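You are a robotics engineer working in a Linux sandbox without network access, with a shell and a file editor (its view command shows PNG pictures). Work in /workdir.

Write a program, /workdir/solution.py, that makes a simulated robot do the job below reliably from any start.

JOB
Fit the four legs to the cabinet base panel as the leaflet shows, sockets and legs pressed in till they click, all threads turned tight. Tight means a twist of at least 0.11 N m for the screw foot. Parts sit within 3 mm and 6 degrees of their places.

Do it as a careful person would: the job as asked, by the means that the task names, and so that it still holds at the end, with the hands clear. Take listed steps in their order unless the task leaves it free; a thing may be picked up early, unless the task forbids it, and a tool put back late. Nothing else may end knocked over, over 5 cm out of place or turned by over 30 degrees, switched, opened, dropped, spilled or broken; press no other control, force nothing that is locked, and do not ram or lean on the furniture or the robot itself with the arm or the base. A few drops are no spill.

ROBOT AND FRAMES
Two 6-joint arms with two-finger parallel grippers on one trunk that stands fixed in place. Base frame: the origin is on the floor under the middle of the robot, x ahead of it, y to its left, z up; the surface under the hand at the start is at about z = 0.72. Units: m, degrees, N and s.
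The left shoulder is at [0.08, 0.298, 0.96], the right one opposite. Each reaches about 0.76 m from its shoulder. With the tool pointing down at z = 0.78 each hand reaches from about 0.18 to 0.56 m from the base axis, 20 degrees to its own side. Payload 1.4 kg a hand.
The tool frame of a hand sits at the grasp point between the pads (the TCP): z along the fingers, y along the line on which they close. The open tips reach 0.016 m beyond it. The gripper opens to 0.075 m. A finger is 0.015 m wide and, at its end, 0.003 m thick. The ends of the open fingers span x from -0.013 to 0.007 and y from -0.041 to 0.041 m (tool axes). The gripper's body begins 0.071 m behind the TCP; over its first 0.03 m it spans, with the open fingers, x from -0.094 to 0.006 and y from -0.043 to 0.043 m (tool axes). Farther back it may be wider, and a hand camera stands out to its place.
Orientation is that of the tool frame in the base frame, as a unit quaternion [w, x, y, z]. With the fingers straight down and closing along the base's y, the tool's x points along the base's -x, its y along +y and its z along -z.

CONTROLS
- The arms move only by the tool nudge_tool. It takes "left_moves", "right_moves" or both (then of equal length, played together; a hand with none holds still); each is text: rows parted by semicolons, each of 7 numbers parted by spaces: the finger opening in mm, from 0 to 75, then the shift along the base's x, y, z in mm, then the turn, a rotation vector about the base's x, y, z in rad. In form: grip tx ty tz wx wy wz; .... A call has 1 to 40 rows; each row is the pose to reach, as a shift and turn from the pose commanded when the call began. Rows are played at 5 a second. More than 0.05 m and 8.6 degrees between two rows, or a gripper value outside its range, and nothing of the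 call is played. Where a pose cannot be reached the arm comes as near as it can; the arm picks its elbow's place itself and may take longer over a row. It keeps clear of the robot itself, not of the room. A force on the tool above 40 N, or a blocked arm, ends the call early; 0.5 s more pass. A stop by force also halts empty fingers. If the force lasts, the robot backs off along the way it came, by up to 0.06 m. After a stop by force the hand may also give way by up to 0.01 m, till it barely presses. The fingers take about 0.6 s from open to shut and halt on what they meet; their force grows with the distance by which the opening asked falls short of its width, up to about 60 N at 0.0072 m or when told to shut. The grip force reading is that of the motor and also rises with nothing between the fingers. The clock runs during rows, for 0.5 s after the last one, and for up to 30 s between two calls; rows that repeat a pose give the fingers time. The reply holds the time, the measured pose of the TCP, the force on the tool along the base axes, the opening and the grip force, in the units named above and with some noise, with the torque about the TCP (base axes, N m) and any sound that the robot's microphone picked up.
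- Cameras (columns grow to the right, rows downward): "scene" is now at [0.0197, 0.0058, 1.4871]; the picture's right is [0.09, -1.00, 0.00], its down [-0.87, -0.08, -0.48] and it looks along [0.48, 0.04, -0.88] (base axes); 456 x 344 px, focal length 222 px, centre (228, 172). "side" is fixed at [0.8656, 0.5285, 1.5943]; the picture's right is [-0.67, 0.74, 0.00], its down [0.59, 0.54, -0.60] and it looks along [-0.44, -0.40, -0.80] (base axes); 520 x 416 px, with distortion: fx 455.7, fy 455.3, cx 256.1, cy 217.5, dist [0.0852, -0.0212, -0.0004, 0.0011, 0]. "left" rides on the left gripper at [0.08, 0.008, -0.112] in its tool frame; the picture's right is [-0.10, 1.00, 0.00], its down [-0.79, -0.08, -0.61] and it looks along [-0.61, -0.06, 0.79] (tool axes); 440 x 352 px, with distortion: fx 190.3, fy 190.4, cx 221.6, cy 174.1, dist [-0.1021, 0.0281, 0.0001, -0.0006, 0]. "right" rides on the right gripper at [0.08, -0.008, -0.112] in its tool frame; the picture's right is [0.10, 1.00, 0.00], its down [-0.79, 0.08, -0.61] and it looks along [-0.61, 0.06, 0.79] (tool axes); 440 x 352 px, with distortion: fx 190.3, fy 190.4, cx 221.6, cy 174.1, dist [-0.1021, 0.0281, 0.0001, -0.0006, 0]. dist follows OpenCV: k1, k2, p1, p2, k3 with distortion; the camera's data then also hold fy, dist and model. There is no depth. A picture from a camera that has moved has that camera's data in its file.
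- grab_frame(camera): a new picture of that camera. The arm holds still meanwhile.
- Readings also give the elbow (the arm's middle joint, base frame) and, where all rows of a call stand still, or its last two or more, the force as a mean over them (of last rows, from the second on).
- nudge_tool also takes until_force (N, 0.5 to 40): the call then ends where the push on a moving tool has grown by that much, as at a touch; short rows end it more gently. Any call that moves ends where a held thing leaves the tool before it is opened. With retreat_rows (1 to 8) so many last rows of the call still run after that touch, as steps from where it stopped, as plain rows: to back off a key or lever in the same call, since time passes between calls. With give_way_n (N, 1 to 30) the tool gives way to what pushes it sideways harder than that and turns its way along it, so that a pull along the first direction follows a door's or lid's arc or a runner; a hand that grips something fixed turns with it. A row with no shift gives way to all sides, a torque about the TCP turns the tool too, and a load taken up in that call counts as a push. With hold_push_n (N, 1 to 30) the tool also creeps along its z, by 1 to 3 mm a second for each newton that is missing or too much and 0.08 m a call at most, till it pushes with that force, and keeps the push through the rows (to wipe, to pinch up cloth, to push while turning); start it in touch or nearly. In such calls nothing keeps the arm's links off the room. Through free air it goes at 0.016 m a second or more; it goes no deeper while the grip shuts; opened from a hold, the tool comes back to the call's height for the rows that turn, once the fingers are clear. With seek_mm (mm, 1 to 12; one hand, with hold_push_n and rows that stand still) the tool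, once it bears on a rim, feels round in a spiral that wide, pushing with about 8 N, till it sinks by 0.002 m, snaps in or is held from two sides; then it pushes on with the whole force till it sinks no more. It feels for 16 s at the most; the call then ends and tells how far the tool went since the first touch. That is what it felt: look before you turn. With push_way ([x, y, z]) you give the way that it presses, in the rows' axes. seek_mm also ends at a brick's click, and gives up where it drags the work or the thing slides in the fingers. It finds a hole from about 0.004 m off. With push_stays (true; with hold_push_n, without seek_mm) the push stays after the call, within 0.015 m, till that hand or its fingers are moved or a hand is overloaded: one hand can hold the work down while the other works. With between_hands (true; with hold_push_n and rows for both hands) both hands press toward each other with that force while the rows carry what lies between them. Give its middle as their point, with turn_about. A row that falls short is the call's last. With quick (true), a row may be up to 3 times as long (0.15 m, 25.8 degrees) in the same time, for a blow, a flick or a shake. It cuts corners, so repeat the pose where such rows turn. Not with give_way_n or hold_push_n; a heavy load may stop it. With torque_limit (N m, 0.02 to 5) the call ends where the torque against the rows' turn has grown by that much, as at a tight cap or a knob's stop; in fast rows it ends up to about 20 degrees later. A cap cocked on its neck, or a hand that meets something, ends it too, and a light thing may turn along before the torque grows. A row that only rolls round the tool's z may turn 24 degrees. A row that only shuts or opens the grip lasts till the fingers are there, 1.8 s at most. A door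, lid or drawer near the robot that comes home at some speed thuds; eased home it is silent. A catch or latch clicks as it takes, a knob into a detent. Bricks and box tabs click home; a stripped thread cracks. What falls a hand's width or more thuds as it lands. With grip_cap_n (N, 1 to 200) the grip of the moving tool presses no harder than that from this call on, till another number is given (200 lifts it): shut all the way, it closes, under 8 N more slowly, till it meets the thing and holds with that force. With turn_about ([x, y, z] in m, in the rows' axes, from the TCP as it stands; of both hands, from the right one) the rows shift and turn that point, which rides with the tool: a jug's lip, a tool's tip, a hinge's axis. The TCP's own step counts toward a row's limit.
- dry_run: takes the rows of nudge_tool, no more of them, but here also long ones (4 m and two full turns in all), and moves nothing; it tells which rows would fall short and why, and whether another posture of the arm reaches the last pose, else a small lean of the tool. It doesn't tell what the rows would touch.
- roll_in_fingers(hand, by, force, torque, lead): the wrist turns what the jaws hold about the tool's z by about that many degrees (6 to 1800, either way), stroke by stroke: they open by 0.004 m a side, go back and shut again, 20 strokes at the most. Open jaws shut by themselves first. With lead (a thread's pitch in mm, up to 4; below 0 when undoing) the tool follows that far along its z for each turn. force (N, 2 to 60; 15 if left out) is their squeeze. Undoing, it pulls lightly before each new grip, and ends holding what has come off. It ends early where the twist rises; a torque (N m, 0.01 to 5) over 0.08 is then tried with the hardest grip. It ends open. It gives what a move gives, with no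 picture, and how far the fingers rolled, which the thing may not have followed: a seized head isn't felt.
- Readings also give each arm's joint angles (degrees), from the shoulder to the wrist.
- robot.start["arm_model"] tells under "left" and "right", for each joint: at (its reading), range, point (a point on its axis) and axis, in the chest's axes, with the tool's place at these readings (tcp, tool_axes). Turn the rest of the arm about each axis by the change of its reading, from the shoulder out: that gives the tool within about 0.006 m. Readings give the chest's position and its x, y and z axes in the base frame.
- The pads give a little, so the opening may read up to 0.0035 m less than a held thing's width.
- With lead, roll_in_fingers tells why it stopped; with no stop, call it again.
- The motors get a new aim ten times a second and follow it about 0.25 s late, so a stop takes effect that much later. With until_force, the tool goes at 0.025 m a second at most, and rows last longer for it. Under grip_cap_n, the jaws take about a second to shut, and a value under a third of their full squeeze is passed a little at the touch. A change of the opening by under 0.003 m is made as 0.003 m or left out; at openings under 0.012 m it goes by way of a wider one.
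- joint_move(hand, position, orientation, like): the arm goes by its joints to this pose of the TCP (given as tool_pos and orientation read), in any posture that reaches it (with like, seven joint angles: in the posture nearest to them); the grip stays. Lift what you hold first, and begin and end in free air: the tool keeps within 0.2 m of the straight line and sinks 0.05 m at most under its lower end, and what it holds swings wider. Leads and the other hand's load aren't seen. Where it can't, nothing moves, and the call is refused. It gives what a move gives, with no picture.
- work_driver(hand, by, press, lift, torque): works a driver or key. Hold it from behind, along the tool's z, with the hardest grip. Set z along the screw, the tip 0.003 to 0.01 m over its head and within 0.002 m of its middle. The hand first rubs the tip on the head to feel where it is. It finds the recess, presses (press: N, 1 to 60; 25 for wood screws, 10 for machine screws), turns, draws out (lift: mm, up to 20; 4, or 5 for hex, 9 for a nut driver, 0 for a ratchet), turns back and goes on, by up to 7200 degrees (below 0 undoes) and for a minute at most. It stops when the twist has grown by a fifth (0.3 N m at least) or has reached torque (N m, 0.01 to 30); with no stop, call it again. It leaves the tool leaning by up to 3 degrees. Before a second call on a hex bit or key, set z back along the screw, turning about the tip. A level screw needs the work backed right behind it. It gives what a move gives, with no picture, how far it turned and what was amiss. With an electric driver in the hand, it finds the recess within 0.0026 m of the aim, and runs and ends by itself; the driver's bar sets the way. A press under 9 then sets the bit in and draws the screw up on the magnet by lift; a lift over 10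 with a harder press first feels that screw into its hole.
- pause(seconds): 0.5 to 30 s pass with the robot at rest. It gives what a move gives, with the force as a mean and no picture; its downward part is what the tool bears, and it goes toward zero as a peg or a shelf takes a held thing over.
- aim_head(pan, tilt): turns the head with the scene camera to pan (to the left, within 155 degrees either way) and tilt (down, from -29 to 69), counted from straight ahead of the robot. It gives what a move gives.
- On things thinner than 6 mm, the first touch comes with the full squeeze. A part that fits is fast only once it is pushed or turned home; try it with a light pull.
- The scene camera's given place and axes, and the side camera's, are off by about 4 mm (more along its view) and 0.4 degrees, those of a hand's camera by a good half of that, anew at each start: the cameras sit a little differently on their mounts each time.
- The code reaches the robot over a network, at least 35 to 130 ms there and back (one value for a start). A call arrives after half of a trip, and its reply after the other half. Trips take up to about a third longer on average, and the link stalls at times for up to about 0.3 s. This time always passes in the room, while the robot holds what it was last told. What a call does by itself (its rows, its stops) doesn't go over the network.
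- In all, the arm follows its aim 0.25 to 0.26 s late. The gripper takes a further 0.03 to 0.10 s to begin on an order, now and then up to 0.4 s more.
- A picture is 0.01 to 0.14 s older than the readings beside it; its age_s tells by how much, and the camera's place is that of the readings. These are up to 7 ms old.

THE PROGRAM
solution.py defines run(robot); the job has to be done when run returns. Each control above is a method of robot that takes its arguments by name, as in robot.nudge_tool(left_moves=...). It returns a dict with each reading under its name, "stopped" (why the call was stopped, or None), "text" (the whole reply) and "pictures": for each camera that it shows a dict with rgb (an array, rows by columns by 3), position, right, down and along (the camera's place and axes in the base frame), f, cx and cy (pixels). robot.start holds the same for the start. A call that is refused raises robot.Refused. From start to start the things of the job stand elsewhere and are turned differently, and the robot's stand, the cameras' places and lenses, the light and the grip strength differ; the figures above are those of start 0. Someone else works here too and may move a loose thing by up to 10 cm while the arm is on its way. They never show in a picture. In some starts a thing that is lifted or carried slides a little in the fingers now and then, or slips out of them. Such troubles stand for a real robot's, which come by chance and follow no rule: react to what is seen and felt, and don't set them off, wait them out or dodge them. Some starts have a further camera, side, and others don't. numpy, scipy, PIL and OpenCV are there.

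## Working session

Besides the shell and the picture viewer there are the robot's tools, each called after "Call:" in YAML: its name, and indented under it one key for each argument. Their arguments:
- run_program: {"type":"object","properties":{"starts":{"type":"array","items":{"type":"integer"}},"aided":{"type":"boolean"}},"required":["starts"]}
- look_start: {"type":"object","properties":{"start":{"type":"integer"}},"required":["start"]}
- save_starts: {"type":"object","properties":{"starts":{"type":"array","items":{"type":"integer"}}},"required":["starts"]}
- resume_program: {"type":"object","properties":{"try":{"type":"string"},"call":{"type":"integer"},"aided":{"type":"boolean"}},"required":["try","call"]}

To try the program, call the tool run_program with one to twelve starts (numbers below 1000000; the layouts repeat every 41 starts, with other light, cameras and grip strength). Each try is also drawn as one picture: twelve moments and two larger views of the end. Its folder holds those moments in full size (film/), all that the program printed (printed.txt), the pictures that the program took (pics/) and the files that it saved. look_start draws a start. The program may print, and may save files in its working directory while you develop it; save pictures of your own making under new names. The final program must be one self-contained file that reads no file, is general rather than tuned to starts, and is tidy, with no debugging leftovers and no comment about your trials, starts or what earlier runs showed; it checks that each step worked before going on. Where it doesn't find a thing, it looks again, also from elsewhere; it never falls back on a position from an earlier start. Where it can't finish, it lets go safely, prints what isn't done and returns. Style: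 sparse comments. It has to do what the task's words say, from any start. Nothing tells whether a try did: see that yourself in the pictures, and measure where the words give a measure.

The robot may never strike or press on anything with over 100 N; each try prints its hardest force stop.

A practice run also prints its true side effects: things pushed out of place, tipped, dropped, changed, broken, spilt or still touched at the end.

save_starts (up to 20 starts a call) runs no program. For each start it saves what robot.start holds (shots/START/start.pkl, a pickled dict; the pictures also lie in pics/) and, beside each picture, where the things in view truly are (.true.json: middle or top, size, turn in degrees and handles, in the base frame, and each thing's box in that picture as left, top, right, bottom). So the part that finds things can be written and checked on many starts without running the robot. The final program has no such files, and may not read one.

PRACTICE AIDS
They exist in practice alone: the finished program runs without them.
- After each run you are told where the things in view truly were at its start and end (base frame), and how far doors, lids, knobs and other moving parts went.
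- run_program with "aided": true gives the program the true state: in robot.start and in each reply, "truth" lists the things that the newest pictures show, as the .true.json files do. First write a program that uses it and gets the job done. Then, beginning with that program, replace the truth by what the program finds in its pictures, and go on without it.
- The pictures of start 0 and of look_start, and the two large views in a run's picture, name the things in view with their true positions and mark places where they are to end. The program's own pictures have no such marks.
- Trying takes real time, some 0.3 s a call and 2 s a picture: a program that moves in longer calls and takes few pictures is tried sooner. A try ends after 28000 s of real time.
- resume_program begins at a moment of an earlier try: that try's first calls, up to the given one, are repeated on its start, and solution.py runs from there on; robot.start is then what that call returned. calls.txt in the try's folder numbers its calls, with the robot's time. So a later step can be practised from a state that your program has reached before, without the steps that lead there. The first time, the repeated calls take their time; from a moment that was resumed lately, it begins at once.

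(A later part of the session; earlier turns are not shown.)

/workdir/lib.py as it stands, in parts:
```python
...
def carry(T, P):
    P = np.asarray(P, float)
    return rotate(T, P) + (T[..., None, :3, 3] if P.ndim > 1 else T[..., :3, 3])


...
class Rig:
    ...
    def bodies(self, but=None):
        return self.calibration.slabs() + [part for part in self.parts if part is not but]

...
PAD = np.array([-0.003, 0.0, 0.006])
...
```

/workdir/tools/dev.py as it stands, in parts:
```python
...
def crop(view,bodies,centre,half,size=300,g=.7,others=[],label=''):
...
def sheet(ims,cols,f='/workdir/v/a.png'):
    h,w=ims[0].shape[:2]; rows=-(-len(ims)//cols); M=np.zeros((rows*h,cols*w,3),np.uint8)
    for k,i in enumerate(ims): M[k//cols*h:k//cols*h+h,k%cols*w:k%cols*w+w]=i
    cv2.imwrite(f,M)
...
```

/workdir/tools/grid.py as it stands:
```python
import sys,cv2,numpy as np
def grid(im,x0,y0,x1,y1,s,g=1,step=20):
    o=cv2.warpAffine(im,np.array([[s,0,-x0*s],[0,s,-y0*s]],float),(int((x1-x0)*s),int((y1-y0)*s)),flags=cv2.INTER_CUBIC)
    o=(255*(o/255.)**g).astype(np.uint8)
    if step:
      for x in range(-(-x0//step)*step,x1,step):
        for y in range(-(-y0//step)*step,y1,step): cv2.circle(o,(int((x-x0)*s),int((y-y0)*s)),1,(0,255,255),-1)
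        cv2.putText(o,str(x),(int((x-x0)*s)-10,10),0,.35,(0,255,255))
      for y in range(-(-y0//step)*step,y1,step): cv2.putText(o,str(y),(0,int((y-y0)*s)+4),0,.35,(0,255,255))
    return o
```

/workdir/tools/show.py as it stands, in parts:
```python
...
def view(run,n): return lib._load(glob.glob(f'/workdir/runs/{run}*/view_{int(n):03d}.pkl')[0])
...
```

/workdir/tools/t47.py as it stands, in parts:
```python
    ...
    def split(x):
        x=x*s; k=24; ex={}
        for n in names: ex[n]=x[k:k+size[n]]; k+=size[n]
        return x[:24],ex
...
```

```bash
cd /workdir && cat > tools/t60.py <<'E'
import re,glob,sys,numpy as np
def nums(s): return np.array([float(x) for x in s.split()])
tot={}
for f in sorted(glob.glob('/workdir/runs/02[3-9]_*/dev.txt')+glob.glob('/workdir/runs/03*/dev.txt')):
    shape=None;prev=None;pitch=None
    for l in open(f):
        m=re.search(r'PLAN (left|right) (\w+)\[.*pitch (-?\d+)',l)
        if m: shape=m.group(2);pitch=m.group(3);prev=None;tot[shape]=tot.get(shape,0)+1
        m=re.search(r'confirm True.*TRUE\[(.*?)\]',l)
        if m: prev=nums(m.group(1))
        m=re.search(r'^(\d+) .*in hand (\w+) ([\d.]+)/(\d+) \[(.*?)\].*TRUE\[(.*?)\] tilt (\d+) est ([\d.]+)',l)
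        if m:
            d=nums(m.group(5));t=nums(m.group(6))
            if np.linalg.norm(d[:3])>2.2 or np.linalg.norm(d[3:])>2 or m.group(2)=='False' or np.linalg.norm(t)>4.5:
                print(f.split('/')[3],m.group(1),shape,pitch,m.group(2),m.group(3)+'/'+m.group(4),'chg',d,'prev',prev,'true',t,m.group(7),m.group(8))
            prev=t
print(tot)
E
python3 tools/t60.py | cut -c1-200
```

```text
023_start125 302 leg 35 True 0.84/82 chg [ 0.3  0.2 -0.5  0.7 -2.4 -0.5] prev [0.3 2.2 0.3] true [0.  0.7 0.6] 1 2.3
023_start125 353 leg 25 True 0.73/81 chg [-0.1 -0.1  0.3 -0.6 -1.2  0.3] prev [-3.9  0.7  0.5] true [-4.8 -0.8  0.8] 1 1.2
023_start125 421 leg -45 True 0.86/59 chg [-0.8 -0.   2.1  0.2 -0.6  0.2] prev [ 0.8  1.6 -0.5] true [-2.3  0.6  1.5] 1 1.4
023_start125 515 foot 40 True 0.67/61 chg [ 0.4  0.   0.9 -0.1 -3.9  0. ] prev [1.4 0.9 0.7] true [0.3 3.4 1.9] 1 2.9
023_start131 280 leg 20 True 0.95/84 chg [ 3.4  0.   8.8  0.3 -0.8 -0.1] prev [ 1.3  0.9 -0.5] true [ 0.5  1.6 -0.5] 0 0.7
023_start131 375 leg 60 True 0.77/72 chg [ 2.1  0.4  1.  -0.1 -0.9  0.1] prev [-0.3  0.3  0.7] true [-2.3 -4.5 -2.3] 1 0.7
023_start131 378 leg 60 True 0.82/73 chg [ 0.6  0.   0.4  0.1  2.6 -0.2] prev [-2.3 -4.5 -2.3] true [-1.3 -3.1 -0.6] 1 2.1
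023_start131 455 leg 0 True 0.74/70 chg [-0.3 -0.2 -0.2  0.1  0.  -0. ] prev [-4.5 -1.6  1. ] true [-4.8 -2.5  1.9] 0 0.0
023_start137 375 leg 90 True 0.77/22 chg [-0.5 -1.1 -1.8 -0.  -0.6  0.7] prev [-0.9  0.4 -0.5] true [-0.6 -0.4 -4.8] 94 89.5
023_start139 284 leg 35 True 0.84/83 chg [ 0.1 -0.3 -0.3  0.1 -2.4 -0.1] prev [-2.1 -1.5  1.4] true [-2.5 -0.2  0.7] 0 2.2
023_start139 287 leg 35 True 0.79/84 chg [-1.3  0.1  0.6  0.1  2.1 -0.1] prev [-2.5 -0.2  0.7] true [-1.6 -0.3 -0.3] 2 2.0
023_start139 371 leg 15 True 0.83/76 chg [-1.9 -0.6 -1.3  0.2 -0.  -0.1] prev [ 0.6 -1.9  0.1] true [ 0.  -1.9  0.5] 1 0.2
023_start139 489 foot 40 True 0.66/60 chg [-1.  -0.1  3.7 -0.2 -3.8  0.1] prev [-0.7  0.2 -1.1] true [2.  0.6 4.2] 55 52.3
023_start139 985 foot 0 True 0.77/48 chg [-0.3  0.1 -0.2 -0.   0.   0.1] prev [-3.5  0.4  0.4] true [-5.3 -0.   0.6] 0 0.2
023_start152 229 socket 15 True 0.60/92 chg [ 1.2  0.   4.7  0.2 -0.4 -0.1] prev [-3.6 -0.1  1.4] true [-0.8  2.9 -0.5] 5 0.5
023_start152 232 socket 15 True 0.75/93 chg [-0.1 -0.   1.7 -0.2 -3.8 -0.2] prev [-0.8  2.9 -0.5] true [-0.7  2.3  0.7] 4 3.9
023_start152 346 leg -10 True 0.74/65 chg [0.5 0.3 1.3 1.  0.3 0.2] prev [-0.4  0.2  0.9] true [-2.3 -0.8  4.4] 1 1.0
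023_start152 354 leg -10 True 0.71/65 chg [ 0.  0. -0. -0.  0. -0.] prev [-0.8 -0.4  3.9] true [-1.4 -0.2  4.6] 1 0.1
023_start152 440 leg 90 True 0.77/23 chg [-0.2 -1.2 -3.4 -0.  -2.5  0.7] prev [-1.5  1.5  1.1] true [-1.9 -0.5 -1.7] 90 86.5
023_start152 505 leg 60 True 0.94/70 chg [ 3.2 -0.2 -1.   0.2 -1.3 -0.4] prev [-2.   0.4  1.7] true [-0.7  2.5  1.1] 89 86.8
023_start152 997 foot 30 True 0.62/59 chg [ 0.6  0.1  0.4 -0.  -0.  -0. ] prev [-0.2  4.1  0.6] true [-2.2  5.2  1.4] 1 0.5
023_start161 313 leg 120 True 0.81/59 chg [-0.4  0.   0.3 -0.5 -0.1 -0.8] prev [-5.5 -1.7  0.6] true [-5.7 -1.   2.2] 90 90.6
023_start161 355 leg -10 True 0.83/60 chg [ 1.2  0.   0.8 -0.  -0.  -0. ] prev [-4.9 -0.2  0.1] true [-5.2 -0.7  2.4] 0 0.3
023_start162 222 socket 0 True 0.72/101 chg [-0.3  0.1  6.1 -0.   3.4  0.1] prev [-1.8 -0.6  0.6] true [-0.3 -0.5  0.8] 1 3.4
027_start168 297 leg 20 True 0.86/78 chg [-2.2 -0.  -1.4  0.1 -0.  -0. ] prev [-0.7 -0.8 -0.1] true [-2.2 -0.3 -0.4] 1 0.3
027_start170 297 leg 15 True 0.78/78 chg [ 0.1 -0.3  0.1  0.2  0.  -0. ] prev [-3.8 -1.5  0.5] true [-4.  -1.9  0.9] 1 0.3
027_start170 442 foot 60 True 0.65/50 chg [-1.1  0.1 -2.6 -0.1 -2.3  0.2] prev [-0.4  1.4  0.1] true [-0.3  1.5 -1.3] 54 39.0
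027_start170 446 foot 60 True 0.72/46 chg [-0.2  0.3  0.1 -0.1  4.8  0.1] prev [-0.3  1.5 -1.3] true [ 1.6 -2.  -0.9] 16 5.2
027_start173 432 foot 35 True 0.65/60 chg [ 0.8 -0.   1.4 -0.  -4.3 -0.1] prev [-2.7 -0.9  0.6] true [-3.9  1.3  1.8] 2 2.7
027_start175 285 leg 25 True 0.84/81 chg [-1.1  0.4 -0.7 -0.2 -0.1  0.1] prev [-3.2 -1.1  0.1] true [-4.1 -2.1  0.3] 1 0.2
027_start175 657 foot 80 True 0.68/60 chg [-0.1  0.2 -0.4 -0.  -3.5  0.1] prev [ 1.3 -0.  -0.1] true [-1.1 -0.6 -0.9] 56 52.4
027_start175 703 foot 30 True 0.69/59 chg [ 0.2 -0.   0.6 -0.1 -3.  -0. ] prev [-0.8 -0.2 -1.3] true [-0.8 -1.1  0.1] 0 3.1
027_start179 243 socket -5 True 0.70/96 chg [-1.3  0.2  1.9 -0.1 -0.3  0.2] prev [-1.5  0.3 -1.1] true [-1.1 -0.6  1.6] 1 0.8
027_start179 373 leg 0 True 0.84/70 chg [ 0.4 -0.2  2.7 -0.3 -0.1  0. ] prev [-1.7 -0.2  1.7] true [-1.  -0.2  4.5] 1 0.4
027_start183 510 leg 0 True 0.89/65 chg [-0.6  0.2 -2.6  0.4 -0.5  0. ] prev [ 1.1 -1.5 -0.1] true [ 3.5 -0.7 -0.9] 1 1.1
027_start183 564 foot 55 True 0.55/51 chg [ 0.1 -0.1  0.1  0.   0.  -0. ] prev [-1.6  1.   1.7] true [-4.5  0.9  0.3] 3 3.6
027_start183 964 foot 15 True 0.80/56 chg [-0.1 -0.1  0.5 -0.1 -2.3  0. ] prev [-1.4  0.3  1.4] true [-1.7  0.2  1.3] 0 2.6
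027_start185 339 leg 15 True 0.78/74 chg [ 0.5 -0.  -2.   0.1 -2.6 -0. ] prev [-1.4 -0.5 -0.3] true [-1.8 -0.9 -0.4] 0 2.4
027_start189 86 socket 40 True 0.84/93 chg [ 3.2 -0.1  5.   0.1 -1.5 -0. ] prev [-0.5 -0.5  0.3] true [-0.8 -0.8  1.5] 10 11.4
027_start189 342 leg 15 True 0.79/84 chg [ 4.8 -0.  13.8 -0.  -1.8  0. ] prev [ 0.4  1.2 -0.2] true [ 2.3  1.3 -2.2] 1 1.8
027_start189 381 leg 0 True 0.79/69 chg [-0.6 -0.1 -0.4  0.1 -0.  -0. ] prev [-2.4  3.3  1. ] true [-3.1  4.   1.4] 0 0.2
027_start189 438 foot 55 True 0.75/42 chg [-1.6  0.1 -1.1 -0.1 -6.   0.1] prev [ 0.3 -1.5  1.3] true [-0.8 -4.4 -0.9] 6 0.4
027_start189 852 foot -60 True 0.79/51 chg [-0.5 -0.2 -0.4 -0.  -3.2 -0. ] prev [-1.1 -0.8  0.8] true [-5.  -0.6 -1.5] 55 57.4
027_start189 857 foot -60 True 0.72/51 chg [-0.1  0.  -0.   0.1  0.  -0.1] prev [-5.  -0.6 -1.5] true [ 4.2 -1.9  0.8] 2 0.9
027_start189 998 foot 0 True 0.70/51 chg [-0.5  0.1 -0.3 -0.   0.  -0. ] prev [-3.6  2.9  0.8] true [-4.5  3.   1.1] 0 0.2
027_start192 268 leg 40 True 0.84/86 chg [ 0.4 -0.1  0.1 -0.4 -2.5  0.4] prev [-3.8 -0.2 -0.3] true [-5.2 -0.6  0.6] 1 2.3
027_start192 435 foot 40 True 0.66/60 chg [ 1.1 -0.   1.4 -0.  -2.6 -0. ] prev [ 0.1 -0.3  0.6] true [-0.9  1.4  2. ] 0 2.5
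028_start164 103 socket 25 True 0.85/95 chg [ 0.   0.  -0.  -0.1  0.  -0.3] prev [0.  0.  0.4] true [-5.7  1.3  0.6] 1 0.5
028_start164 106 socket 25 True 0.79/96 chg [ 0.1  0.   0.  -0.1  0.  -0.2] prev [-5.7  1.3  0.6] true [-4.5  1.3  1.6] 1 0.4
028_start164 481 leg 15 True 0.86/74 chg [-0.  -0.   0.   0.  -0.1 -0. ] prev [-1.5 -0.9 -0. ] true [ 21.  -78.7  -0.3] 1 0.4
028_start165 163 socket 25 True 0.75/93 chg [-0.1 -0.  -0.   0.1  0.   0.3] prev [-0.3 -0.2 -0.2] true [-53.8  61.5  -1. ] 0 0.4
028_start165 342 leg 30 True 0.58/82 chg [-0.7  0.2 -0.5 -0.  -0.   0. ] prev [5.1 0.9 1.6] true [5.5 0.6 1.6] 0 0.4
028_start165 435 leg 0 True 0.71/69 chg [-0.3  0.1 -0.2 -0.  -0.1  0. ] prev [0.2 2.9 2.3] true [-0.9 -4.3  2.4] 0 0.5
028_start165 438 leg 0 True 0.77/70 chg [ 0.1  0.   0.1 -0.   0.1  0. ] prev [-0.9 -4.3  2.4] true [-0.7 -3.8  2.9] 0 0.3
028_start194 123 socket 25 True 0.69/93 chg [-0.1 -0.  -0.   0.1  0.   0.2] prev [ 1.7  1.2 -1.1] true [-14.3  46.2  -0.6] 0 0.2
028_start194 320 leg 35 True 0.85/84 chg [ 0.3  0.  -0.4 -0.  -2.1  0. ] prev [-2.4  0.6  0.2] true [-1.9 -1.   0.9] 0 1.8
028_start194 366 leg 90 True 0.65/32 chg [ 0.8  0.8 11.  -0.   8.8 -0.5] prev [ 0.6 -0.  -0.8] true [ 0.1 -1.1  4.5] 90 99.3
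028_start194 369 leg 90 True 0.83/25 chg [-1.3 -1.1 -7.6  0.1 -3.5  0.6] prev [ 0.1 -1.1  4.5] true [-1.2 -0.2 -0.9] 81 86.5
028_start194 515 leg -50 True 0.89/57 chg [-2.   0.   3.2  0.1 -1.   0.1] prev [ 0.7  0.6 -1.8] true [1.  0.4 1.7] 1 1.4
028_start194 1223 foot -130 True 0.47/57 chg [0.8 0.1 0.5 0.1 0.  0. ] prev [ -1.7   1.  -21.3] true [ -5.1   2.  -20.1] 4 178.2
028_start194 1226 foot -130 True 0.36/57 chg [-0.3 -0.  -0.2 -0.   0.  -0. ] prev [ -5.1   2.  -20.1] true [ 1.9 21.4  2.9] 95 90.4
028_start194 1260 foot 25 True 0.78/57 chg [-2.4  0.   1.9  0.1 -2.2  0.2] prev [-1.7 -1.6 -1.1] true [-2.6  0.5  2.1] 54 51.8
028_start195 125 socket 0 True 0.73/92 chg [ 0.   0.1  0.   0.  -0.   0.1] prev [-2.2  1.1  1.4] true [ -0.2 -57.2  -2. ] 1 0.4
028_start195 159 socket -5 True 0.74/93 chg [-0.6 -0.  -0.4 -0.   0.   0.1] prev [-4.3 -0.5 -0.7] true [-4.6  0.3 -0.2] 0 0.2
028_start195 455 leg 0 True 0.74/69 chg [-0.5  0.1 -0.3 -0.1  0.   0. ] prev [-3.5  2.1  1. ] true [-3.9  2.8  1.9] 1 0.2
028_start196 84 socket 30 True 0.48/94 chg [-0.1  0.2  1.8  0.5  5.9  0.9] prev [-0.3  0.6 -1.2] true [ 2.3 -2.2 -0.4] 39 48.7
028_start196 87 socket 30 True 0.63/103 chg [  5.2  -0.2   2.7   0.7 -16.    0.7] prev [ 2.3 -2.2 -0.4] true [-3.  -3.6  2.2] 16 15.6
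028_start196 177 socket 30 True 0.73/93 chg [ 0.   0.   0.  -0.1  0.  -0.1] prev [-0.5 -1.9 -1.5] true [112.5  14.1 -22.5] 36 0.4
028_start196 546 leg 30 True 0.81/82 chg [-0.4  0.  -0.3  0.  -0.2 -0. ] prev [-5.5 -0.6 -0.2] true [-5.4 -1.5 -0.4] 0 0.3
028_start196 601 leg 0 True 0.80/69 chg [-0.8  0.1  1.4  0.  -0.2 -0. ] prev [-3.7 -0.8  0.1] true [-12.6 105.9   2.1] 0 0.3
028_start196 735 foot 70 True 0.77/50 chg [-1.1  0.3 -2.3  0.1  1.   0. ] prev [ 3.  -2.3 -0.5] true [ 3.9 -2.1 -1.8] 55 56.7
028_start196 954 foot 35 True 0.66/58 chg [-0.6  0.1 -0.4  0.1 -0.   0.2] prev [ 3.7  4.3 -0.4] true [ 4.2  3.7 -0.5] 55 54.4
028_start201 124 socket 0 True 0.72/93 chg [-0.1 -0.1  0.   0.   0.   0.2] prev [ 1.2 -0.   0.2] true [-49.2  -8.3  -1.1] 1 0.3
029_start208 210 socket -25 True 0.94/82 chg [ 0.1 -0.   0.4  0.2 -2.  -0.3] prev [ 1.5 -3.  -0.7] true [ 1.2 -3.5 -1. ] 2 2.1
029_start208 468 leg 25 True 0.88/83 chg [ 0.6 -0.1  1.5  0.5 -0.5 -0.2] prev [ 3.5  1.1 -0.3] true [4.1 1.5 1.4] 1 0.7
029_start208 517 leg 0 True 0.87/67 chg [-0.9  0.1 -1.8  0.5 -0.2  0. ] prev [-4.3 -1.2  1.1] true [-5.7 -1.2  1.5] 0 0.4
029_start208 520 leg 0 True 0.87/67 chg [ 0.1 -0.   0.1  0.  -0.  -0. ] prev [-5.7 -1.2  1.5] true [-3.4 -2.7  1.8] 0 0.1
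029_start208 570 leg 0 True 0.79/69 chg [-0.7 -0.  -0.8  0.7 -0.8 -0. ] prev [-4.7  0.2  0.4] true [-5.6 -1.6  0.5] 1 1.1
029_start208 622 leg 55 True 0.95/63 chg [ 2.9 -0.  -1.6  0.3 -2.1 -0.5] prev [ 4.1 -2.5  0.8] true [ 2.2 -3.  -1.7] 89 86.6
029_start208 677 foot 70 True 0.82/51 chg [ 0.1 -0.   0.9  0.4  2.2 -0.4] prev [-0.   1.2 -0.9] true [-0.6  1.5 -0.4] 55 57.2
029_start208 680 foot 70 True 0.80/51 chg [ 0.6  0.1  0.4 -0.5 -0.  -0.1] prev [-0.6  1.5 -0.4] true [ 1.  -5.6 -1.3] 53 55.2
029_start208 714 foot 40 True 0.65/60 chg [-0.8 -0.   3.2  0.1  1.  -0. ] prev [-0.3 -2.4  0.1] true [ 0.4 -2.2  3.2] 55 54.9
029_start210 717 foot 35 True 0.71/61 chg [-0.8 -0.   4.9 -0.1 -3.2 -0.2] prev [-0.7  0.6 -0.1] true [-0.2  0.3  6.7] 56 52.1
029_start210 720 foot 35 True 0.52/61 chg [ 0.1 -0.1  0.1  0.  -0.   0. ] prev [-0.2  0.3  6.7] true [-5.3  3.5  3.6] 4 0.2
029_start210 723 foot 35 True 0.58/61 chg [ 0.1 -0.1  0.1  0.1  0.   0.1] prev [-5.3  3.5  3.6] true [-4.8  3.3  3.4] 4 0.3
029_start212 247 socket 0 True 0.70/90 chg [-1.2  0.2 -0.7 -0.   0.1  3. ] prev [ 0.7  1.2 -0.3] true [ 1.  -0.5 -1.6] 0 0.3
029_start212 250 socket 0 True 0.83/89 chg [-1.  -0.2  1.4 -0.2 -0.2  2.5] prev [ 1.  -0.5 -1.6] true [ 0.6 -0.9 -0.3] 1 0.6
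029_start212 379 leg -45 True 0.83/52 chg [-1.3  0.   2.5 -0.3 -0.7 -0.3] prev [ 1.8 -0.9  0.3] true [ 1.  -0.9  2.8] 1 1.1
029_start212 544 foot 60 True 0.72/49 chg [-0.8  0.1 -2.5 -0.1 -5.4  0.2] prev [ 0.7  1.1 -1.1] true [ 0.5 -0.7 -2.1] 56 51.2
029_start212 547 foot 60 True 0.77/41 chg [ 0.1  0.1 -0.1 -0.  -3.6  0.2] prev [ 0.5 -0.7 -2.1] true [-0.4 -2.3 -1.8] 4 3.5
029_start215 200 socket 25 True 0.87/93 chg [ 0.1  0.   0.   1.7 -0.   3.8] prev [ 1.6  0.7 -0.6] true [-1.1 -0.3  0.5] 1 0.5
029_start215 401 leg 30 True 0.87/84 chg [-0.3 -0.  -0.4  0.7 -1.2 -0.4] prev [ 4.9  0.9 -0.3] true [4.4 2.2 0.2] 1 1.1
029_start215 527 foot 90 True 0.64/61 chg [-0.1  0.1  0.5 -0.9  5.1 -0.1] prev [ 0.7  0.2 -0.2] true [ 0.7  1.1 -2.5] 56 61.7
029_start215 1049 foot 140 True 0.88/52 chg [ 0.8 -0.2  1.9 -0.1  3.4  0.1] prev None true [-0.8 -1.   0.4] 180 176.6
029_start215 1088 foot 50 True 0.66/51 chg [ 0.4  0.4  0.3 -0.1 -0.   0. ] prev [ 49.3 109.5  -1.6] true [ 50.5 108.8  -2.8] 89 89.1
029_start215 1098 foot 50 True 0.61/46 chg [-0.3 -0.2 -0.3  0.1  0.   0.1] prev [ 50.5 108.8  -2.8] true [ 30.7 109.5  -1.6] 3 0.8
029_start217 464 leg 55 True 0.93/66 chg [ 2.3 -0.1  1.6  0.1  0.  -0.1] prev [0.3 2.3 1.1] true [0.5 0.6 1.2] 89 88.3
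029_start217 556 leg -10 True 0.75/65 chg [0.  0.1 2.7 0.1 0.3 0. ] prev [-3.6  1.4  0.7] true [-3.4  0.6  3.7] 0 0.4
029_start217 560 leg -10 True 0.74/65 chg [ 0.1 -0.   0.  -0.   0.  -0. ] prev [-3.4  0.6  3.7] true [ 0.5 -1.7  4.2] 0 0.1
029_start217 563 leg -10 True 0.71/65 chg [ 0. -0. -0. -0.  0. -0.] prev [ 0.5 -1.7  4.2] true [ 0.9 -2.   4.4] 0 0.1
029_start217 657 foot 40 True 0.61/50 chg [ 3.7 -0.   3.5  0.  14.   0.2] prev [-0.  -0.8  1.7] true [ 4.4 -3.1  6.3] 1 14.5
029_start217 1199 foot 45 True 0.64/62 chg [-0.7  0.1  2.7 -0.   0.7  0.1] prev [ 0.3  0.5 -0.8] true [0.6 0.1 2.9] 55 54.8
029_start217 1206 foot 45 True 0.66/62 chg [ 0.7 -0.1  0.7  0.2 -2.7  0.3] prev [-1.9  0.6  1.9] true [-2.4  1.3  2.8] 1 2.6
029_start218 241 socket 0 True 0.75/92 chg [-1.2 -0.2 -0.7  0.   0.  -4.2] prev [-0.5  2.5 -0.3] true [ 2.1  2.  -0.4] 0 0.3
029_start218 614 foot -15 True 0.87/53 chg [-0.5  0.2  1.7  0.1 -6.4 -0.3] prev [1.  1.4 0.3] true [ 2.6 -0.1  2.4] 0 6.1
029_start225 423 leg -5 True 0.68/66 chg [-1.  -0.   1.   0.4  2.3  0. ] prev [-4.2  0.7  1.3] true [-3.6  1.8  3.6] 0 1.9
029_start225 427 leg -5 True 0.75/68 chg [-0.2  0.1 -0.1  0.   2.1  0. ] prev [-3.6  1.8  3.6] true [0.5 2.  3.9] 2 2.0
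029_start225 563 foot 40 True 0.57/59 chg [-0.2 -0.2 -0.1 -0.1 -3.6 -0.1] prev [ 0.4  0.6 -1.6] true [ 0.9  0.4 -1. ] 1 3.1
029_start225 567 foot 40 True 0.64/59 chg [ 0.1  0.2  0.1 -0.2  3.5 -0.1] prev [ 0.9  0.4 -1. ] true [ 2.1  0.5 -1. ] 3 3.1
029_start227 367 leg -50 True 0.88/60 chg [-1.3 -0.   2.1 -0.1 -0.7 -0.1] prev [-1.1 -0.9 -0.1] true [-0.7 -1.   2.2] 0 1.0
029_start227 399 leg -50 True 0.91/62 chg [ 0.3 -0.1  0.6 -0.1 -2.  -0.1] prev [-1.5 -0.3  3.3] true [-1.6 -1.3  3. ] 1 2.2
{'socket': 144, 'leg': 144, 'foot': 152}
```

```bash
cd /workdir && cat src/c_view.py
```

```text
# ---------------------------------------------------------------- pictures

def camera_pose(picture):
    U, _, V = np.linalg.svd(np.array([picture['right'], picture['down'], picture['along']], float).T)
    return frame(U @ V, picture['position'])


def sample(image, q):
    flat = q.reshape(-1, q.shape[-2], 2).astype(np.float32)
    out = cv2.remap(image, flat[..., 0], flat[..., 1], cv2.INTER_CUBIC, borderMode=cv2.BORDER_REPLICATE)
    return out.reshape(q.shape[:-1] + image.shape[2:])


class View:
    """A picture with its camera's pose and the part of it that the gripper leaves free."""

    def __init__(self, picture):
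        self.rgb = np.asarray(picture['rgb'], np.float32)[..., :3]
        self.grey = self.rgb.mean(2)
        self.tones = np.dstack([self.grey, self.rgb[..., 0] - self.rgb[..., 2]])
        self.focal = np.array([picture['f'], picture.get('fy', picture['f'])], float)
        self.centre = np.array([picture['cx'], picture['cy']], float)
        self.dist = np.array(picture.get('dist', np.zeros(5)), float)
        self.pose = camera_pose(picture)
        self.free = np.zeros(self.grey.shape, np.uint8)
        self.free[3:-3, 3:-3] = 1
        self.held = []

    @property
    def eye(self):
        return self.pose[:3, 3]

    def pixels(self, P):
        c = (P - self.eye) @ self.pose[:3, :3]
        x, y = np.moveaxis(np.clip(c[..., :2] / np.maximum(c[..., 2:], 1e-3), -5, 5), -1, 0)
        k1, k2, p1, p2, k3 = self.dist
        r2 = x * x + y * y
        f = 1 + r2 * (k1 + r2 * (k2 + r2 * k3))
        return np.stack([x * f + 2 * p1 * x * y + p2 * (r2 + 2 * x * x),
                         y * f + 2 * p2 * x * y + p1 * (r2 + 2 * y * y)], -1) * self.focal + self.centre

    def shows(self, q):
        u, v = np.moveaxis(np.clip(np.round(q), 0, np.array(self.free.shape[::-1]) - 1).astype(int), -1, 0)
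        return self.free[v, u] > 0

    def on_level(self, q, z):
        """Where the rays of these pixels meet a level plane."""
        K = np.array([[self.focal[0], 0, self.centre[0]], [0, self.focal[1], self.centre[1]], [0, 0, 1]])
        flat = cv2.undistortPoints(np.asarray(q, float).reshape(-1, 1, 2), K, self.dist)[:, 0]
        ray = rotate(self.pose, np.c_[flat, np.ones(len(flat))])
        return self.eye + ray * (z - self.eye[2]) / np.minimum(ray[:, 2:], -1e-3)

    def cover(self, hulls):
        """Mask of the convex hulls of groups of points."""
        mask = np.zeros_like(self.free)
        for P in hulls:
            cv2.fillConvexPoly(mask, cv2.convexHull(np.round(self.pixels(P) * 8).astype(np.int32)), 1, shift=3)
        return mask

    def cover_body(self, body):
        return self.cover([carry(body.pose, s.corners()) for s in body.shape.solids])

    def block_gripper(self, tool, opening):
        hulls = [np.array([[x, y, z] for x in (0.004, -0.094) for y in (-0.052, 0.052) for z in (-0.056, -0.1)])]
        for side in (-1, 1):
            slices = finger_slices(opening, side)
            hulls += [np.vstack(pair) for pair in zip(slices, slices[1:])]
        mask = self.cover([carry(tool, P) for P in hulls])
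        mask[np.flatnonzero(mask.any(1)).max() - 40:] = 1
        self.free[cv2.dilate(mask, np.ones((5, 5), np.uint8)) > 0] = 0

    def from_above(self, middle):
        """The view redrawn around a point as if its camera looked straight down, a millimetre to the pixel."""
        steps = np.arange(-140, 140) / 1000
        q = self.pixels(middle + np.stack(np.meshgrid(steps, -steps, 0), -1)[:, :, 0])
        x, y, z = 1000 * (self.eye - middle)
        view = View(dict(rgb=sample(self.rgb, q), f=z, cx=140 + x, cy=140 - y,
                         position=self.eye, right=[1, 0, 0], down=[0, -1, 0], along=-UP))
        view.free, view.held = self.shows(q), self.held
        view.maps = edge_maps(view)[:, ::2, ::2]
        return view

    def normals(self, P, tangent, outward):
        q = self.pixels(P)
        n = unit(self.pixels(P + 1e-4 * tangent) - q)[..., ::-1] * [1, -1]
        return q, n * np.where(dot(self.pixels(P + 1e-4 * outward) - q, n) < 0, -1, 1)[..., None]

    def visible(self, edges, others):
        keep = self.shows(self.pixels(edges[0]))
        for body in others + self.held:
            keep &= ~body.hides(edges[0] + 0.003 * unit(self.eye - edges[0]), self.eye, -0.0005)
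        return [a[keep] for a in edges]

    def match(self, edges, reach):
        """Look across each model edge for the one in the picture."""
        P, tangent, outward, style, weight = edges
        if not len(P):
            return Match(self, P, P[:, :2], P[:, :2], weight, weight)
        q, n = self.normals(P, tangent, outward)
        step = 0.25 if reach < 5 else 0.75
        span = round(0.75 / step)
        offsets = np.arange(-round(reach / step) - span, round(reach / step) + span + 1) * step
        line = q[:, None] + n[:, None] * offsets[:, None]
        along = (n[:, ::-1] * [1, -1])[:, None]
        profile = sum(sample(self.tones, line + k * along) for k in (-1, 0, 1)) / 3
        rise, offsets = profile[:, 2 * span:] - profile[:, :-2 * span], offsets[span:-span]
        rise = np.where(style.any(1)[:, None], dot(rise, style[:, None]), 2 * np.linalg.norm(rise, axis=-1))
        rise = rise / (2 + 0.02 * profile[:, span:-span, 0].min(1, keepdims=True))
        inner = rise[:, 1:-1]
        peak = (inner >= rise[:, :-2]) & (inner >= rise[:, 2:]) & self.shows(line[:, span + 1:-span - 1])
        merit = peak * np.sqrt(np.maximum(inner, 0)) * (1 - 0.5 * (offsets[1:-1] / reach) ** 2)
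        rows, best = np.arange(len(P)), merit.argmax(1) + 1
        a, b, c = (rise[rows, best + k] for k in (-1, 0, 1))
        found = offsets[best] + step * np.clip(0.5 * (a - c) / np.minimum(a - 2 * b + c, -1e-6), -1, 1)
        strength = (merit.max(1) > 0) * np.clip(b / 2 - 0.3, 0, 1)
        return Match(self, P, n, q + n * found[:, None], weight, strength)


class Match:
    def __init__(self, view, P, normal, target, weight, strength):
        self.view, self.P, self.normal, self.target = view, P, normal, target
        self.weight, self.strength = weight, strength

    def misses(self, P):
        return dot(self.view.pixels(P) - self.target, self.normal)

    def linear(self, P, pivot, scale):
        """Misses in pixels, their slopes for a nudge of the points about the pivot, and robust weights."""
        miss = self.misses(P)
        slope = np.stack([self.misses(P + 1e-5 * e) - miss for e in np.eye(3)], 1) / 1e-5
        weight = self.weight * self.strength / (1 + (miss / scale) ** 2) ** 2
        return miss, np.c_[slope, np.cross(P - pivot, slope)], weight

    def unswollen(self, P, pivot, scale):
        """The same, allowing for an outline that shows a little wider or narrower all round."""
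        miss, J, w = self.linear(P, pivot, scale)
        part = (1 - (1 + w.sum() * (SWELL / EDGE_NOISE) ** 2) ** -0.5) * w / (w.sum() + 1e-9)
        return miss - part @ miss, J - part @ J, w

    def support(self, scale=0.8):
        """Summed weight of the samples that lie on an edge, and of all of them."""
        on = self.strength * np.exp(-0.5 * (self.misses(self.P) / scale) ** 2)
        return np.array([dot(self.weight, on), self.weight.sum()])


EDGE_NOISE, SWELL = 0.9, 0.3


def close_to(guess, across, height, tilt, spun=3 * RAD):
    return lambda pose: gap(guess, pose) / [across, across, height, tilt, tilt, spun]


def fit_body(body, views, others, prior=None, reaches=(4, 3, 2, 2)):
    """Move the body onto its edges in the views. prior(pose) gives misses in units of their spread."""
    prior = prior or close_to(body.pose, 0.01, 0.01, 20 * RAD, 40 * RAD)
    for reach in reaches:
        matches = [v.match(v.visible(body.edges(v.eye), others), reach) for v in views]
        local = [carry(inv(body.pose), m.P) for m in matches]
        for scale in (reach / 1.5, reach / 2.5):
            miss = prior(body.pose)
            J = np.stack([prior(nudged(body.pose, 1e-5 * e)) - miss for e in np.eye(6)], 1) / 1e-5
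            H, g = J.T @ J + np.diag([1e3] * 3 + [3] * 3), J.T @ miss
            for m, P in zip(matches, local):
                miss, J, w = m.unswollen(carry(body.pose, P), body.pose[:3, 3], scale)
                H, g = H + J.T @ (J * w[:, None]) / EDGE_NOISE ** 2, g + J.T @ (w * miss) / EDGE_NOISE ** 2
            body.pose = nudged(body.pose, -np.linalg.solve(H, g))
    return support(body, views, others)


def support(body, views, others):
    return sum(v.match(v.visible(body.edges(v.eye), others), 2).support() for v in views)


def share(held):
    """The part of an outline that was found, given its support."""
    return held[0] / max(held[1], 20)


def true_mount(picture, mount, opening):
    """The camera's pose in the tool frame, corrected by where it sees the fingers."""
    view, (P, *rest) = View(picture), finger_edges(opening)
    view.pose, offset = mount, np.zeros(3)
    for reach in (10, 7, 4, 3, 2):
        match = view.match([P + offset] + rest, reach)
        for scale in (reach / 1.5, reach / 3):
            miss, J, w = match.linear(P + offset, offset, scale)
            J = J[:, :3]
            offset -= np.linalg.solve(J.T @ (J * w[:, None]) + np.eye(3) / 0.004 ** 2, J.T @ (w * miss) + offset / 0.004 ** 2)
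    return shift(*-offset) @ mount


def edge_maps(view):
    """For 16 directions, how well each pixel passes for a sharp signed edge, then for one of either sign."""
    fine, coarse = (np.array(np.gradient(cv2.GaussianBlur(view.tones, (0, 0), size), axis=(1, 0))) for size in (1.1, 3.5))
    slope = np.sqrt((fine ** 2 + coarse ** 2).sum((0, 3)) + (0.4 + 0.004 * view.grey) ** 2)
    rise = np.tensordot(ring(16)[:, :2], fine, 1) / slope[..., None]
    maps = np.vstack([np.maximum(rise[..., 0], 0), np.linalg.norm(rise, axis=-1)]) ** 4 - 0.15
    return (maps * view.free).astype(np.float32)


def edge_scores(shape, poses, view, others, middle, places):
    """How well each pose fits the edges in a view from above, when its middle is slid to each of the places."""
    slide = np.round((view.pixels(places) - view.pixels(middle)) / 2).astype(int)
    low, size = slide.min(0), np.ptp(slide, axis=0) + 1
    edges = shape.edges(carry(inv(poses), view.eye))
    count = edges[-1].shape[1]
    best = np.argsort(-edges[-1] * (1 + np.arange(count) % 2), 1)[:, :count // 2]
    P, tangent, outward, style, weight = (a[np.arange(len(poses))[:, None], best] for a in edges)
    P = carry(poses, P)
    q, n = view.normals(P, rotate(poses, tangent), rotate(poses, outward))
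    for body in others + view.held:
        if body.distance(middle) < 0.08:
            weight = weight * ~body.hides(P, view.eye, 0.004)
    heading = np.arctan2(n[..., 1], n[..., 0]) + np.pi * (style[..., 0] < 0)
    kind = np.round(heading / (np.pi / 8)).astype(int) % 16 + 16 * ~style.any(-1)
    pad = 40 + int(np.abs(slide).max())
    windows = np.lib.stride_tricks.sliding_window_view(np.pad(view.maps, ((0, 0), (pad, pad), (pad, pad))), size[::-1], (1, 2))
    at = np.clip(np.round(q / 2).astype(int) + low + pad, 0, np.array(windows.shape[2:0:-1]) - 1)
    index = (slide[:, 1] - low[1]) * size[0] + slide[:, 0] - low[0]
    return np.array([(w @ windows[kind[i], at[i, :, 1], at[i, :, 0]].reshape(len(w), -1))[index]
                     for i, w in enumerate(weight.astype(np.float32))])


def search_body(shape, rotations, views, others, middle, extent, keep):
    """Try the shape in all these rotations with its middle around a point; the best distinct poses."""
    steps = [np.arange(-e, e + 1e-6, 0.002) for e in extent]
    places = middle + np.stack(np.meshgrid(*steps), -1).reshape(-1, 3)
    poses, scores = frame(rotations, middle - rotations @ shape.middle), np.zeros(len(rotations))
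    for batch in np.array_split(np.arange(len(poses)), len(poses) // 200 + 1):
        total = sum(edge_scores(shape, poses[batch], view, others, middle, places) for view in views)
        poses[batch, :3, 3] += places[total.argmax(1)] - middle
        scores[batch] = total.max(1)
    found = []
    for i in np.argsort(-scores):
        if all(unlike(shape, poses[i], other.pose) for other in found):
            found.append(Body(shape, poses[i]))
        if len(found) == keep:
            break
    return found


def unlike(shape, A, B, distance=0.008, angle=20 * RAD):
    twisted = shape is SOCKET and abs(dot(A[:3, 0], B[:3, 0])) < np.cos(1.3 * angle)
    return twisted or np.linalg.norm(A[:3, 3] - B[:3, 3]) > distance or angle_between(A[:3, 2], B[:3, 2]) > angle
```

```bash
cd /workdir && cat tools/show.py; sed -n 1,140p src/b_shapes.py
```

```text
import sys
sys.path.insert(0,'/workdir/tools')
import dev, lib
from dev import *
exec(open('/workdir/tools/x_log.py').read(), vars(lib))
def view(run,n): return lib._load(glob.glob(f'/workdir/runs/{run}*/view_{int(n):03d}.pkl')[0])
def state(run,n): return lib._load(glob.glob(f'/workdir/runs/{run}*/state_{n}.pkl')[0])[0]
if __name__=='__main__':
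    half=float(sys.argv[3]) if len(sys.argv)>3 else .06
    size=int(sys.argv[4]) if len(sys.argv)>4 else 300
    ims=[]
    for n in sys.argv[2].split(','):
        label,v,bodies=view(sys.argv[1],n)
        if half==0 or label in('look','overview'):
            c=carry(v.pose,[0,0,1]); ims.append(crop(v,bodies,c,220/v.focal[0],size,label=f'{n} {label}'))
        else: ims.append(crop(v,bodies,bodies[0].middle,half,size,label=f'{n} {label}'))
    sheet(ims,min(len(ims),1560//size))


# ---------------------------------------------------------------- shapes

# How an edge shows: weights of the rise in (grey, red less blue) going outward; zeros for either way.
ANY, DARK_INSIDE, DARK_OUTSIDE, WOOD_INSIDE = (0, 0), (1, 0.7), (-1, 0), (-0.4, -1)


def loop(points, z, cap, hole=False):
    """Samples of a closed rim: place, tangent, the normals of its two faces, and whether it rims a hole."""
    P = points + z * UP
    tangent = unit(np.roll(P, -1, 0) - np.roll(P, 1, 0))
    wall = np.cross(tangent, UP) * (-1 if hole else 1)
    return P, tangent, np.tile(cap * UP, (len(P), 1)), wall, np.full(len(P), hole)


def rounded_box(a, b, corner, step):
    fine = ring(720)[:, :2]
    path = np.sign(fine + 1e-9) * [a - corner, b - corner] + corner * fine
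    path = np.vstack([path, path[:1]])
    along = np.r_[0, np.cumsum(np.linalg.norm(np.diff(path, axis=0), axis=1))]
    at = np.linspace(0, along[-1], round(along[-1] / step), endpoint=False)
    return np.stack([np.interp(at, along, path[:, 0]), np.interp(at, along, path[:, 1]), 0 * at], 1)


class Shape:
    """A rigid thing with its origin in the middle of its top face and z up."""

    def __init__(self, name, solids, rims, outline):
        self.name, self.solids, self.outline = name, solids, outline
        self.rims = [np.concatenate(column) for column in zip(*rims)]
        self.corners = np.vstack([s.corners() for s in solids])
        self.surface = np.vstack([np.linspace(*np.split(s.corners(), 2), int(s.size[2] / 0.008) + 2).reshape(-1, 3) for s in solids])
        self.length = -self.corners[:, 2].min()
        self.middle = -self.length / 2 * UP
        self.radius = np.linalg.norm(self.corners - self.middle, axis=1).max()

    def distance(self, P):
        return np.min([s.distance(P) for s in self.solids], 0)

    def hides(self, P, eye, slack=0.0):
        return np.any([s.hides(P, eye, slack) for s in self.solids], 0)

    def edges(self, eye):
        """Edge samples seen from eye (..., 3): place, tangent, outward direction, style and weight."""
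        eye = eye[..., None, :]
        P, tangent, cap, wall, hole = (a + np.zeros(eye.shape[:-2] + a.shape) for a in self.rims)
        top = dot(cap, unit(eye - P)) > 0.08
        seen = np.where(hole > 0, top, top | (dot(wall, eye - P) > 0))
        bulge = wall + cap * (1 - hole[..., None])
        for s in (s for s in self.solids if s.round and s.size[2] > 0.004):
            n = max(2, round(2 * s.size[2] / 0.0025))
            heights = s.middle + np.outer((np.arange(n) + 0.5) / n * 2 - 1, UP) * s.size
            toward = (eye - s.middle) * [1, 1, 0]
            cos = np.minimum(s.size[0] / np.linalg.norm(toward + 1e-9, axis=-1, keepdims=True), 1)
            for side in (-1, 1):
                out = cos * unit(toward) + side * np.sqrt(1 - cos ** 2) * np.cross(UP, unit(toward)) + 0 * heights
                flank = heights + (s.size[0] + s.flare * (s.middle[2] + s.size[2] - heights[:, 2:])) * out
                P, tangent = np.concatenate([P, flank], -2), np.concatenate([tangent, UP - s.flare * out], -2)
                bulge, hole = np.concatenate([bulge, out], -2), np.concatenate([hole, 0 * out[..., 0]], -1)
                seen = np.concatenate([seen, (cos < 1)[..., 0] & np.ones(n, bool)], -1)
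        ray = unit(eye - P)
        across = np.cross(tangent, ray)
        outward = unit(across) * np.where(dot(across, bulge) < 0, -1, 1)[..., None]
        seen &= ~self.hides(P + 0.0004 * outward * (1 - hole[..., None]) + 0.001 * ray, eye, 0.0003)
        rim = (hole == 0) & ~self.hides(P + 0.001 * outward - 0.2 * ray, eye)
        style = np.where((hole > 0)[..., None], DARK_OUTSIDE, np.where(rim[..., None], self.outline, ANY))
        weight = seen * np.linalg.norm(across, axis=-1) * np.where(rim | (hole > 0), 1, 0.5)
        return P, tangent, outward, style, weight


CUP, CUP_BORE, CUP_DEPTH, PLATE_UNDER, DOWEL = 0.0203, 0.0174, 0.0236, 0.0276, 0.016
TUBE, TUBE_BORE, LEG_LENGTH, BEAD = 0.016, 0.0125, 0.085, -0.0505
DISC, DISC_THICK, STEM, FOOT_LENGTH = 0.024, 0.012, 0.010, 0.034


def make_shapes():
    plate = rounded_box(0.0278, 0.0228, 0.0082, 0.0025)
    dowels = [(-DOWEL, 0), (DOWEL, 0)]
    socket = Shape(
        'socket',
        [Solid(CUP, -CUP_DEPTH, 0, flare=0.03), Solid((0.028, 0.018), -PLATE_UNDER, -CUP_DEPTH),
         Solid((0.023, 0.023), -PLATE_UNDER, -CUP_DEPTH)] + [Solid(0.004, -0.038, -PLATE_UNDER, at) for at in dowels],
        [loop(CUP * ring(48), 0, 1), loop(CUP_BORE * ring(40), 0, 1, True), loop(plate, -CUP_DEPTH, 1),
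         loop(plate, -PLATE_UNDER, -1)] + [loop(0.004 * ring(10) + [*at, 0], -0.038, -1) for at in dowels],
        DARK_INSIDE)
    leg = Shape(
        'leg', [Solid(TUBE, -LEG_LENGTH, 0)],
        [loop(TUBE * ring(38), 0, 1), loop(TUBE_BORE * ring(30), 0, 1, True), loop(TUBE * ring(38), -LEG_LENGTH, -1)],
        ANY)
    lobes = ring(60) * (DISC - 0.0015 * np.abs(np.sin(np.arange(60) * np.pi / 5)))[:, None]
    foot = Shape(
        'foot', [Solid(DISC - 0.001, -DISC_THICK, 0), Solid(STEM, -FOOT_LENGTH, -DISC_THICK)],
        [loop(lobes, 0, 1), loop(lobes, -DISC_THICK, -1), loop(STEM * ring(28), -FOOT_LENGTH, -1)],
        DARK_INSIDE)
    return socket, leg, foot


SOCKET, LEG, FOOT = make_shapes()


class Slab(Shape):
    """The panel or a parts board, with pairs of dowel holes around the given seats."""

    def __init__(self, name, half, thick, seats, outline):
        self.half, self.seats = np.array(half), np.array([[*s, 0] for s in seats])
        holes = [loop(0.004 * ring(8) + seat + [d, 0, 0], 0, 1, True) for seat in self.seats for d in (-DOWEL, DOWEL)]
        super().__init__(name, [Solid(half, -thick, 0)], [loop(rounded_box(*half, 0.0002, 0.006), 0, 1)] + holes, outline)

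    def edges(self, eye):
        P, tangent, _, wall, hole = self.rims
        style = np.where(hole[:, None], DARK_OUTSIDE, self.outline)
        straight = np.abs(tangent).max(1) > 0.999
        return P, tangent, wall, style, (hole | straight) * 1.0


PANEL = Slab('panel', (0.18, 0.11), 0.018, [(x, y) for x in (-0.13, 0.13) for y in (-0.062, 0.062)], DARK_OUTSIDE)
BOARD = Slab('board', (0.08, 0.13), 0.027, [(-0.04, -0.088), (0.04, -0.088)], WOOD_INSIDE)
BOARD_SLOTS = [(shape, shift(x, y, z)) for x in (-0.04, 0.04)
               for shape, y, z in ((SOCKET, -0.088, PLATE_UNDER), (FOOT, 0, 0.014), (LEG, 0.088, 0.063))]
HOLE = {SOCKET: 0.0, LEG: 0.019, FOOT: 0.013}

# In the leaflet's order: a part's top over the panel once it is set in, and how deep it has gone in by then.
SET_HEIGHT = {SOCKET: 0.028, LEG: 0.090, FOOT: 0.113}
ENTRY = {SOCKET: 0.0104, LEG: 0.023, FOOT: 0.011}
WIDTH = {SOCKET: 2 * CUP, LEG: 2 * TUBE, FOOT: 2 * DISC}
LEAD, THREAD_TURNS = 0.003, 3

# A finger in slices, tool axes: z, x of its near and far edge, thickness.
FINGER = np.array([[0.016, 0.004, -0.008, 0.003], [0.004, 0.004, -0.018, 0.006], [-0.010, 0.004, -0.029, 0.011],
                   [-0.047, 0.004, -0.062, 0.025], [-0.060, 0.004, -0.088, 0.027]])


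def finger_edges(opening):
    """The outer and inner outline of both fingers as the hand's camera sees them, in the tool frame."""
    lines = (([5, 4.1, 14], [5, 7.0, -2], 8, 1), ([5, 5.5, -2], [5, 20.9, -40], 16, 1), ([-8, 0.1, 14], [-50, 2.1, -35], 20, -1))
    edges = []
    for side in (-1, 1):
        for first, last, n, outward in lines:
            P = (np.linspace(first, last, n) / 1000 + [0, opening / 2, 0]) * [1, side, 1]
```

```bash
cd /workdir/tools && cat > t61.py <<'E'
from show import *
ims=[]
for run,ns in (('029_start210',(707,717,720,742)),('029_start217',(650,653,657,670)),('029_start218',(607,614,620,642))):
    for n in ns:
        try: label,v,bodies=view(run,n)
        except Exception as e:
            print(run,n,e); continue
        if label=='look':
            ims.append(crop(v,bodies,carry(v.tool,PAD),.08,380,label=f'{run[-3:]} {n} {label}'))
        else: ims.append(crop(v,bodies,bodies[0].middle,.05,380,label=f'{run[-3:]} {n} {label}'))
sheet(ims,4)
E
python3 t61.py; sed -n 1,60p dev.py
```

```text
import sys,pickle,json,glob,time
sys.path.insert(0,'/workdir'); sys.path.insert(0,'/workdir/tools')
from lib import *
from grid import grid
np.set_printoptions(suppress=True,precision=2,linewidth=200)
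def truth(s):
    things={}
    for f in glob.glob(f'/workdir/shots/{s%41}/pics/*.true.json'):
        for t in json.load(open(f))['things']: things[(t['name'],tuple(t['centre']))]=t
    return list(things.values())
def start(s): return pickle.load(open(f'/workdir/shots/{s}/start.pkl','rb'))
def crop(view,bodies,centre,half,size=300,g=.7,others=[],label=''):
    u,v=view.pixels(centre); half=half*view.focal[0]/np.linalg.norm(centre-view.eye); s=size/(2*half)
    im=cv2.warpAffine(view.rgb[...,::-1]*(0.6+0.4*view.free[...,None]),np.array([[s,0,-(u-half)*s],[0,s,-(v-half)*s]]),(size,size),flags=cv2.INTER_CUBIC)
    im=(255*(np.clip(im,0,255)/255)**g).astype(np.uint8)
    for b in bodies:
        e=view.visible(b.edges(view.eye),others)
        for q,st in zip(view.pixels(e[0]),e[3]):
            cv2.circle(im,tuple(np.round((q-[u-half,v-half])*s*4).astype(int).tolist()),4,(0,255,0) if st[0]>0 else (0,0,255) if st[0]<0 else (255,255,0),-1,shift=2)
    cv2.putText(im,label,(2,12),0,.42,(0,255,255))
    return im
def sheet(ims,cols,f='/workdir/v/a.png'):
    h,w=ims[0].shape[:2]; rows=-(-len(ims)//cols); M=np.zeros((rows*h,cols*w,3),np.uint8)
    for k,i in enumerate(ims): M[k//cols*h:k//cols*h+h,k%cols*w:k%cols*w+w]=i
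    cv2.imwrite(f,M)
def unpack(d):
    v=View.__new__(View); v.__dict__.update(d); v.rgb=v.rgb.astype(np.float32); v.grey=v.rgb.mean(2); v.tones=np.dstack([v.grey,v.rgb[...,0]-v.rgb[...,2]]); return v
def load(f):
    D=pickle.load(open(f,'rb')); cal=Calibration(.72); cal.__dict__.update(D['cal']); D['cal']=cal
    D['scene']=unpack(D['scene']); D['boards']=[unpack(v) for v in D['boards']]; D['looks']=[(t,unpack(a),unpack(b)) for t,a,b in D['looks']]; return D
KIND={'leg socket':SOCKET,'cabinet leg':LEG,'screw foot':FOOT}
def rots(shape):
    R=leaning(ball_of_axes(12*RAD,(60 if shape is SOCKET else 180)*RAD))
    return (R[:,None]@turn(np.outer(np.arange(0,180,15)*RAD,UP))).reshape(-1,3,3) if shape is SOCKET else R
```

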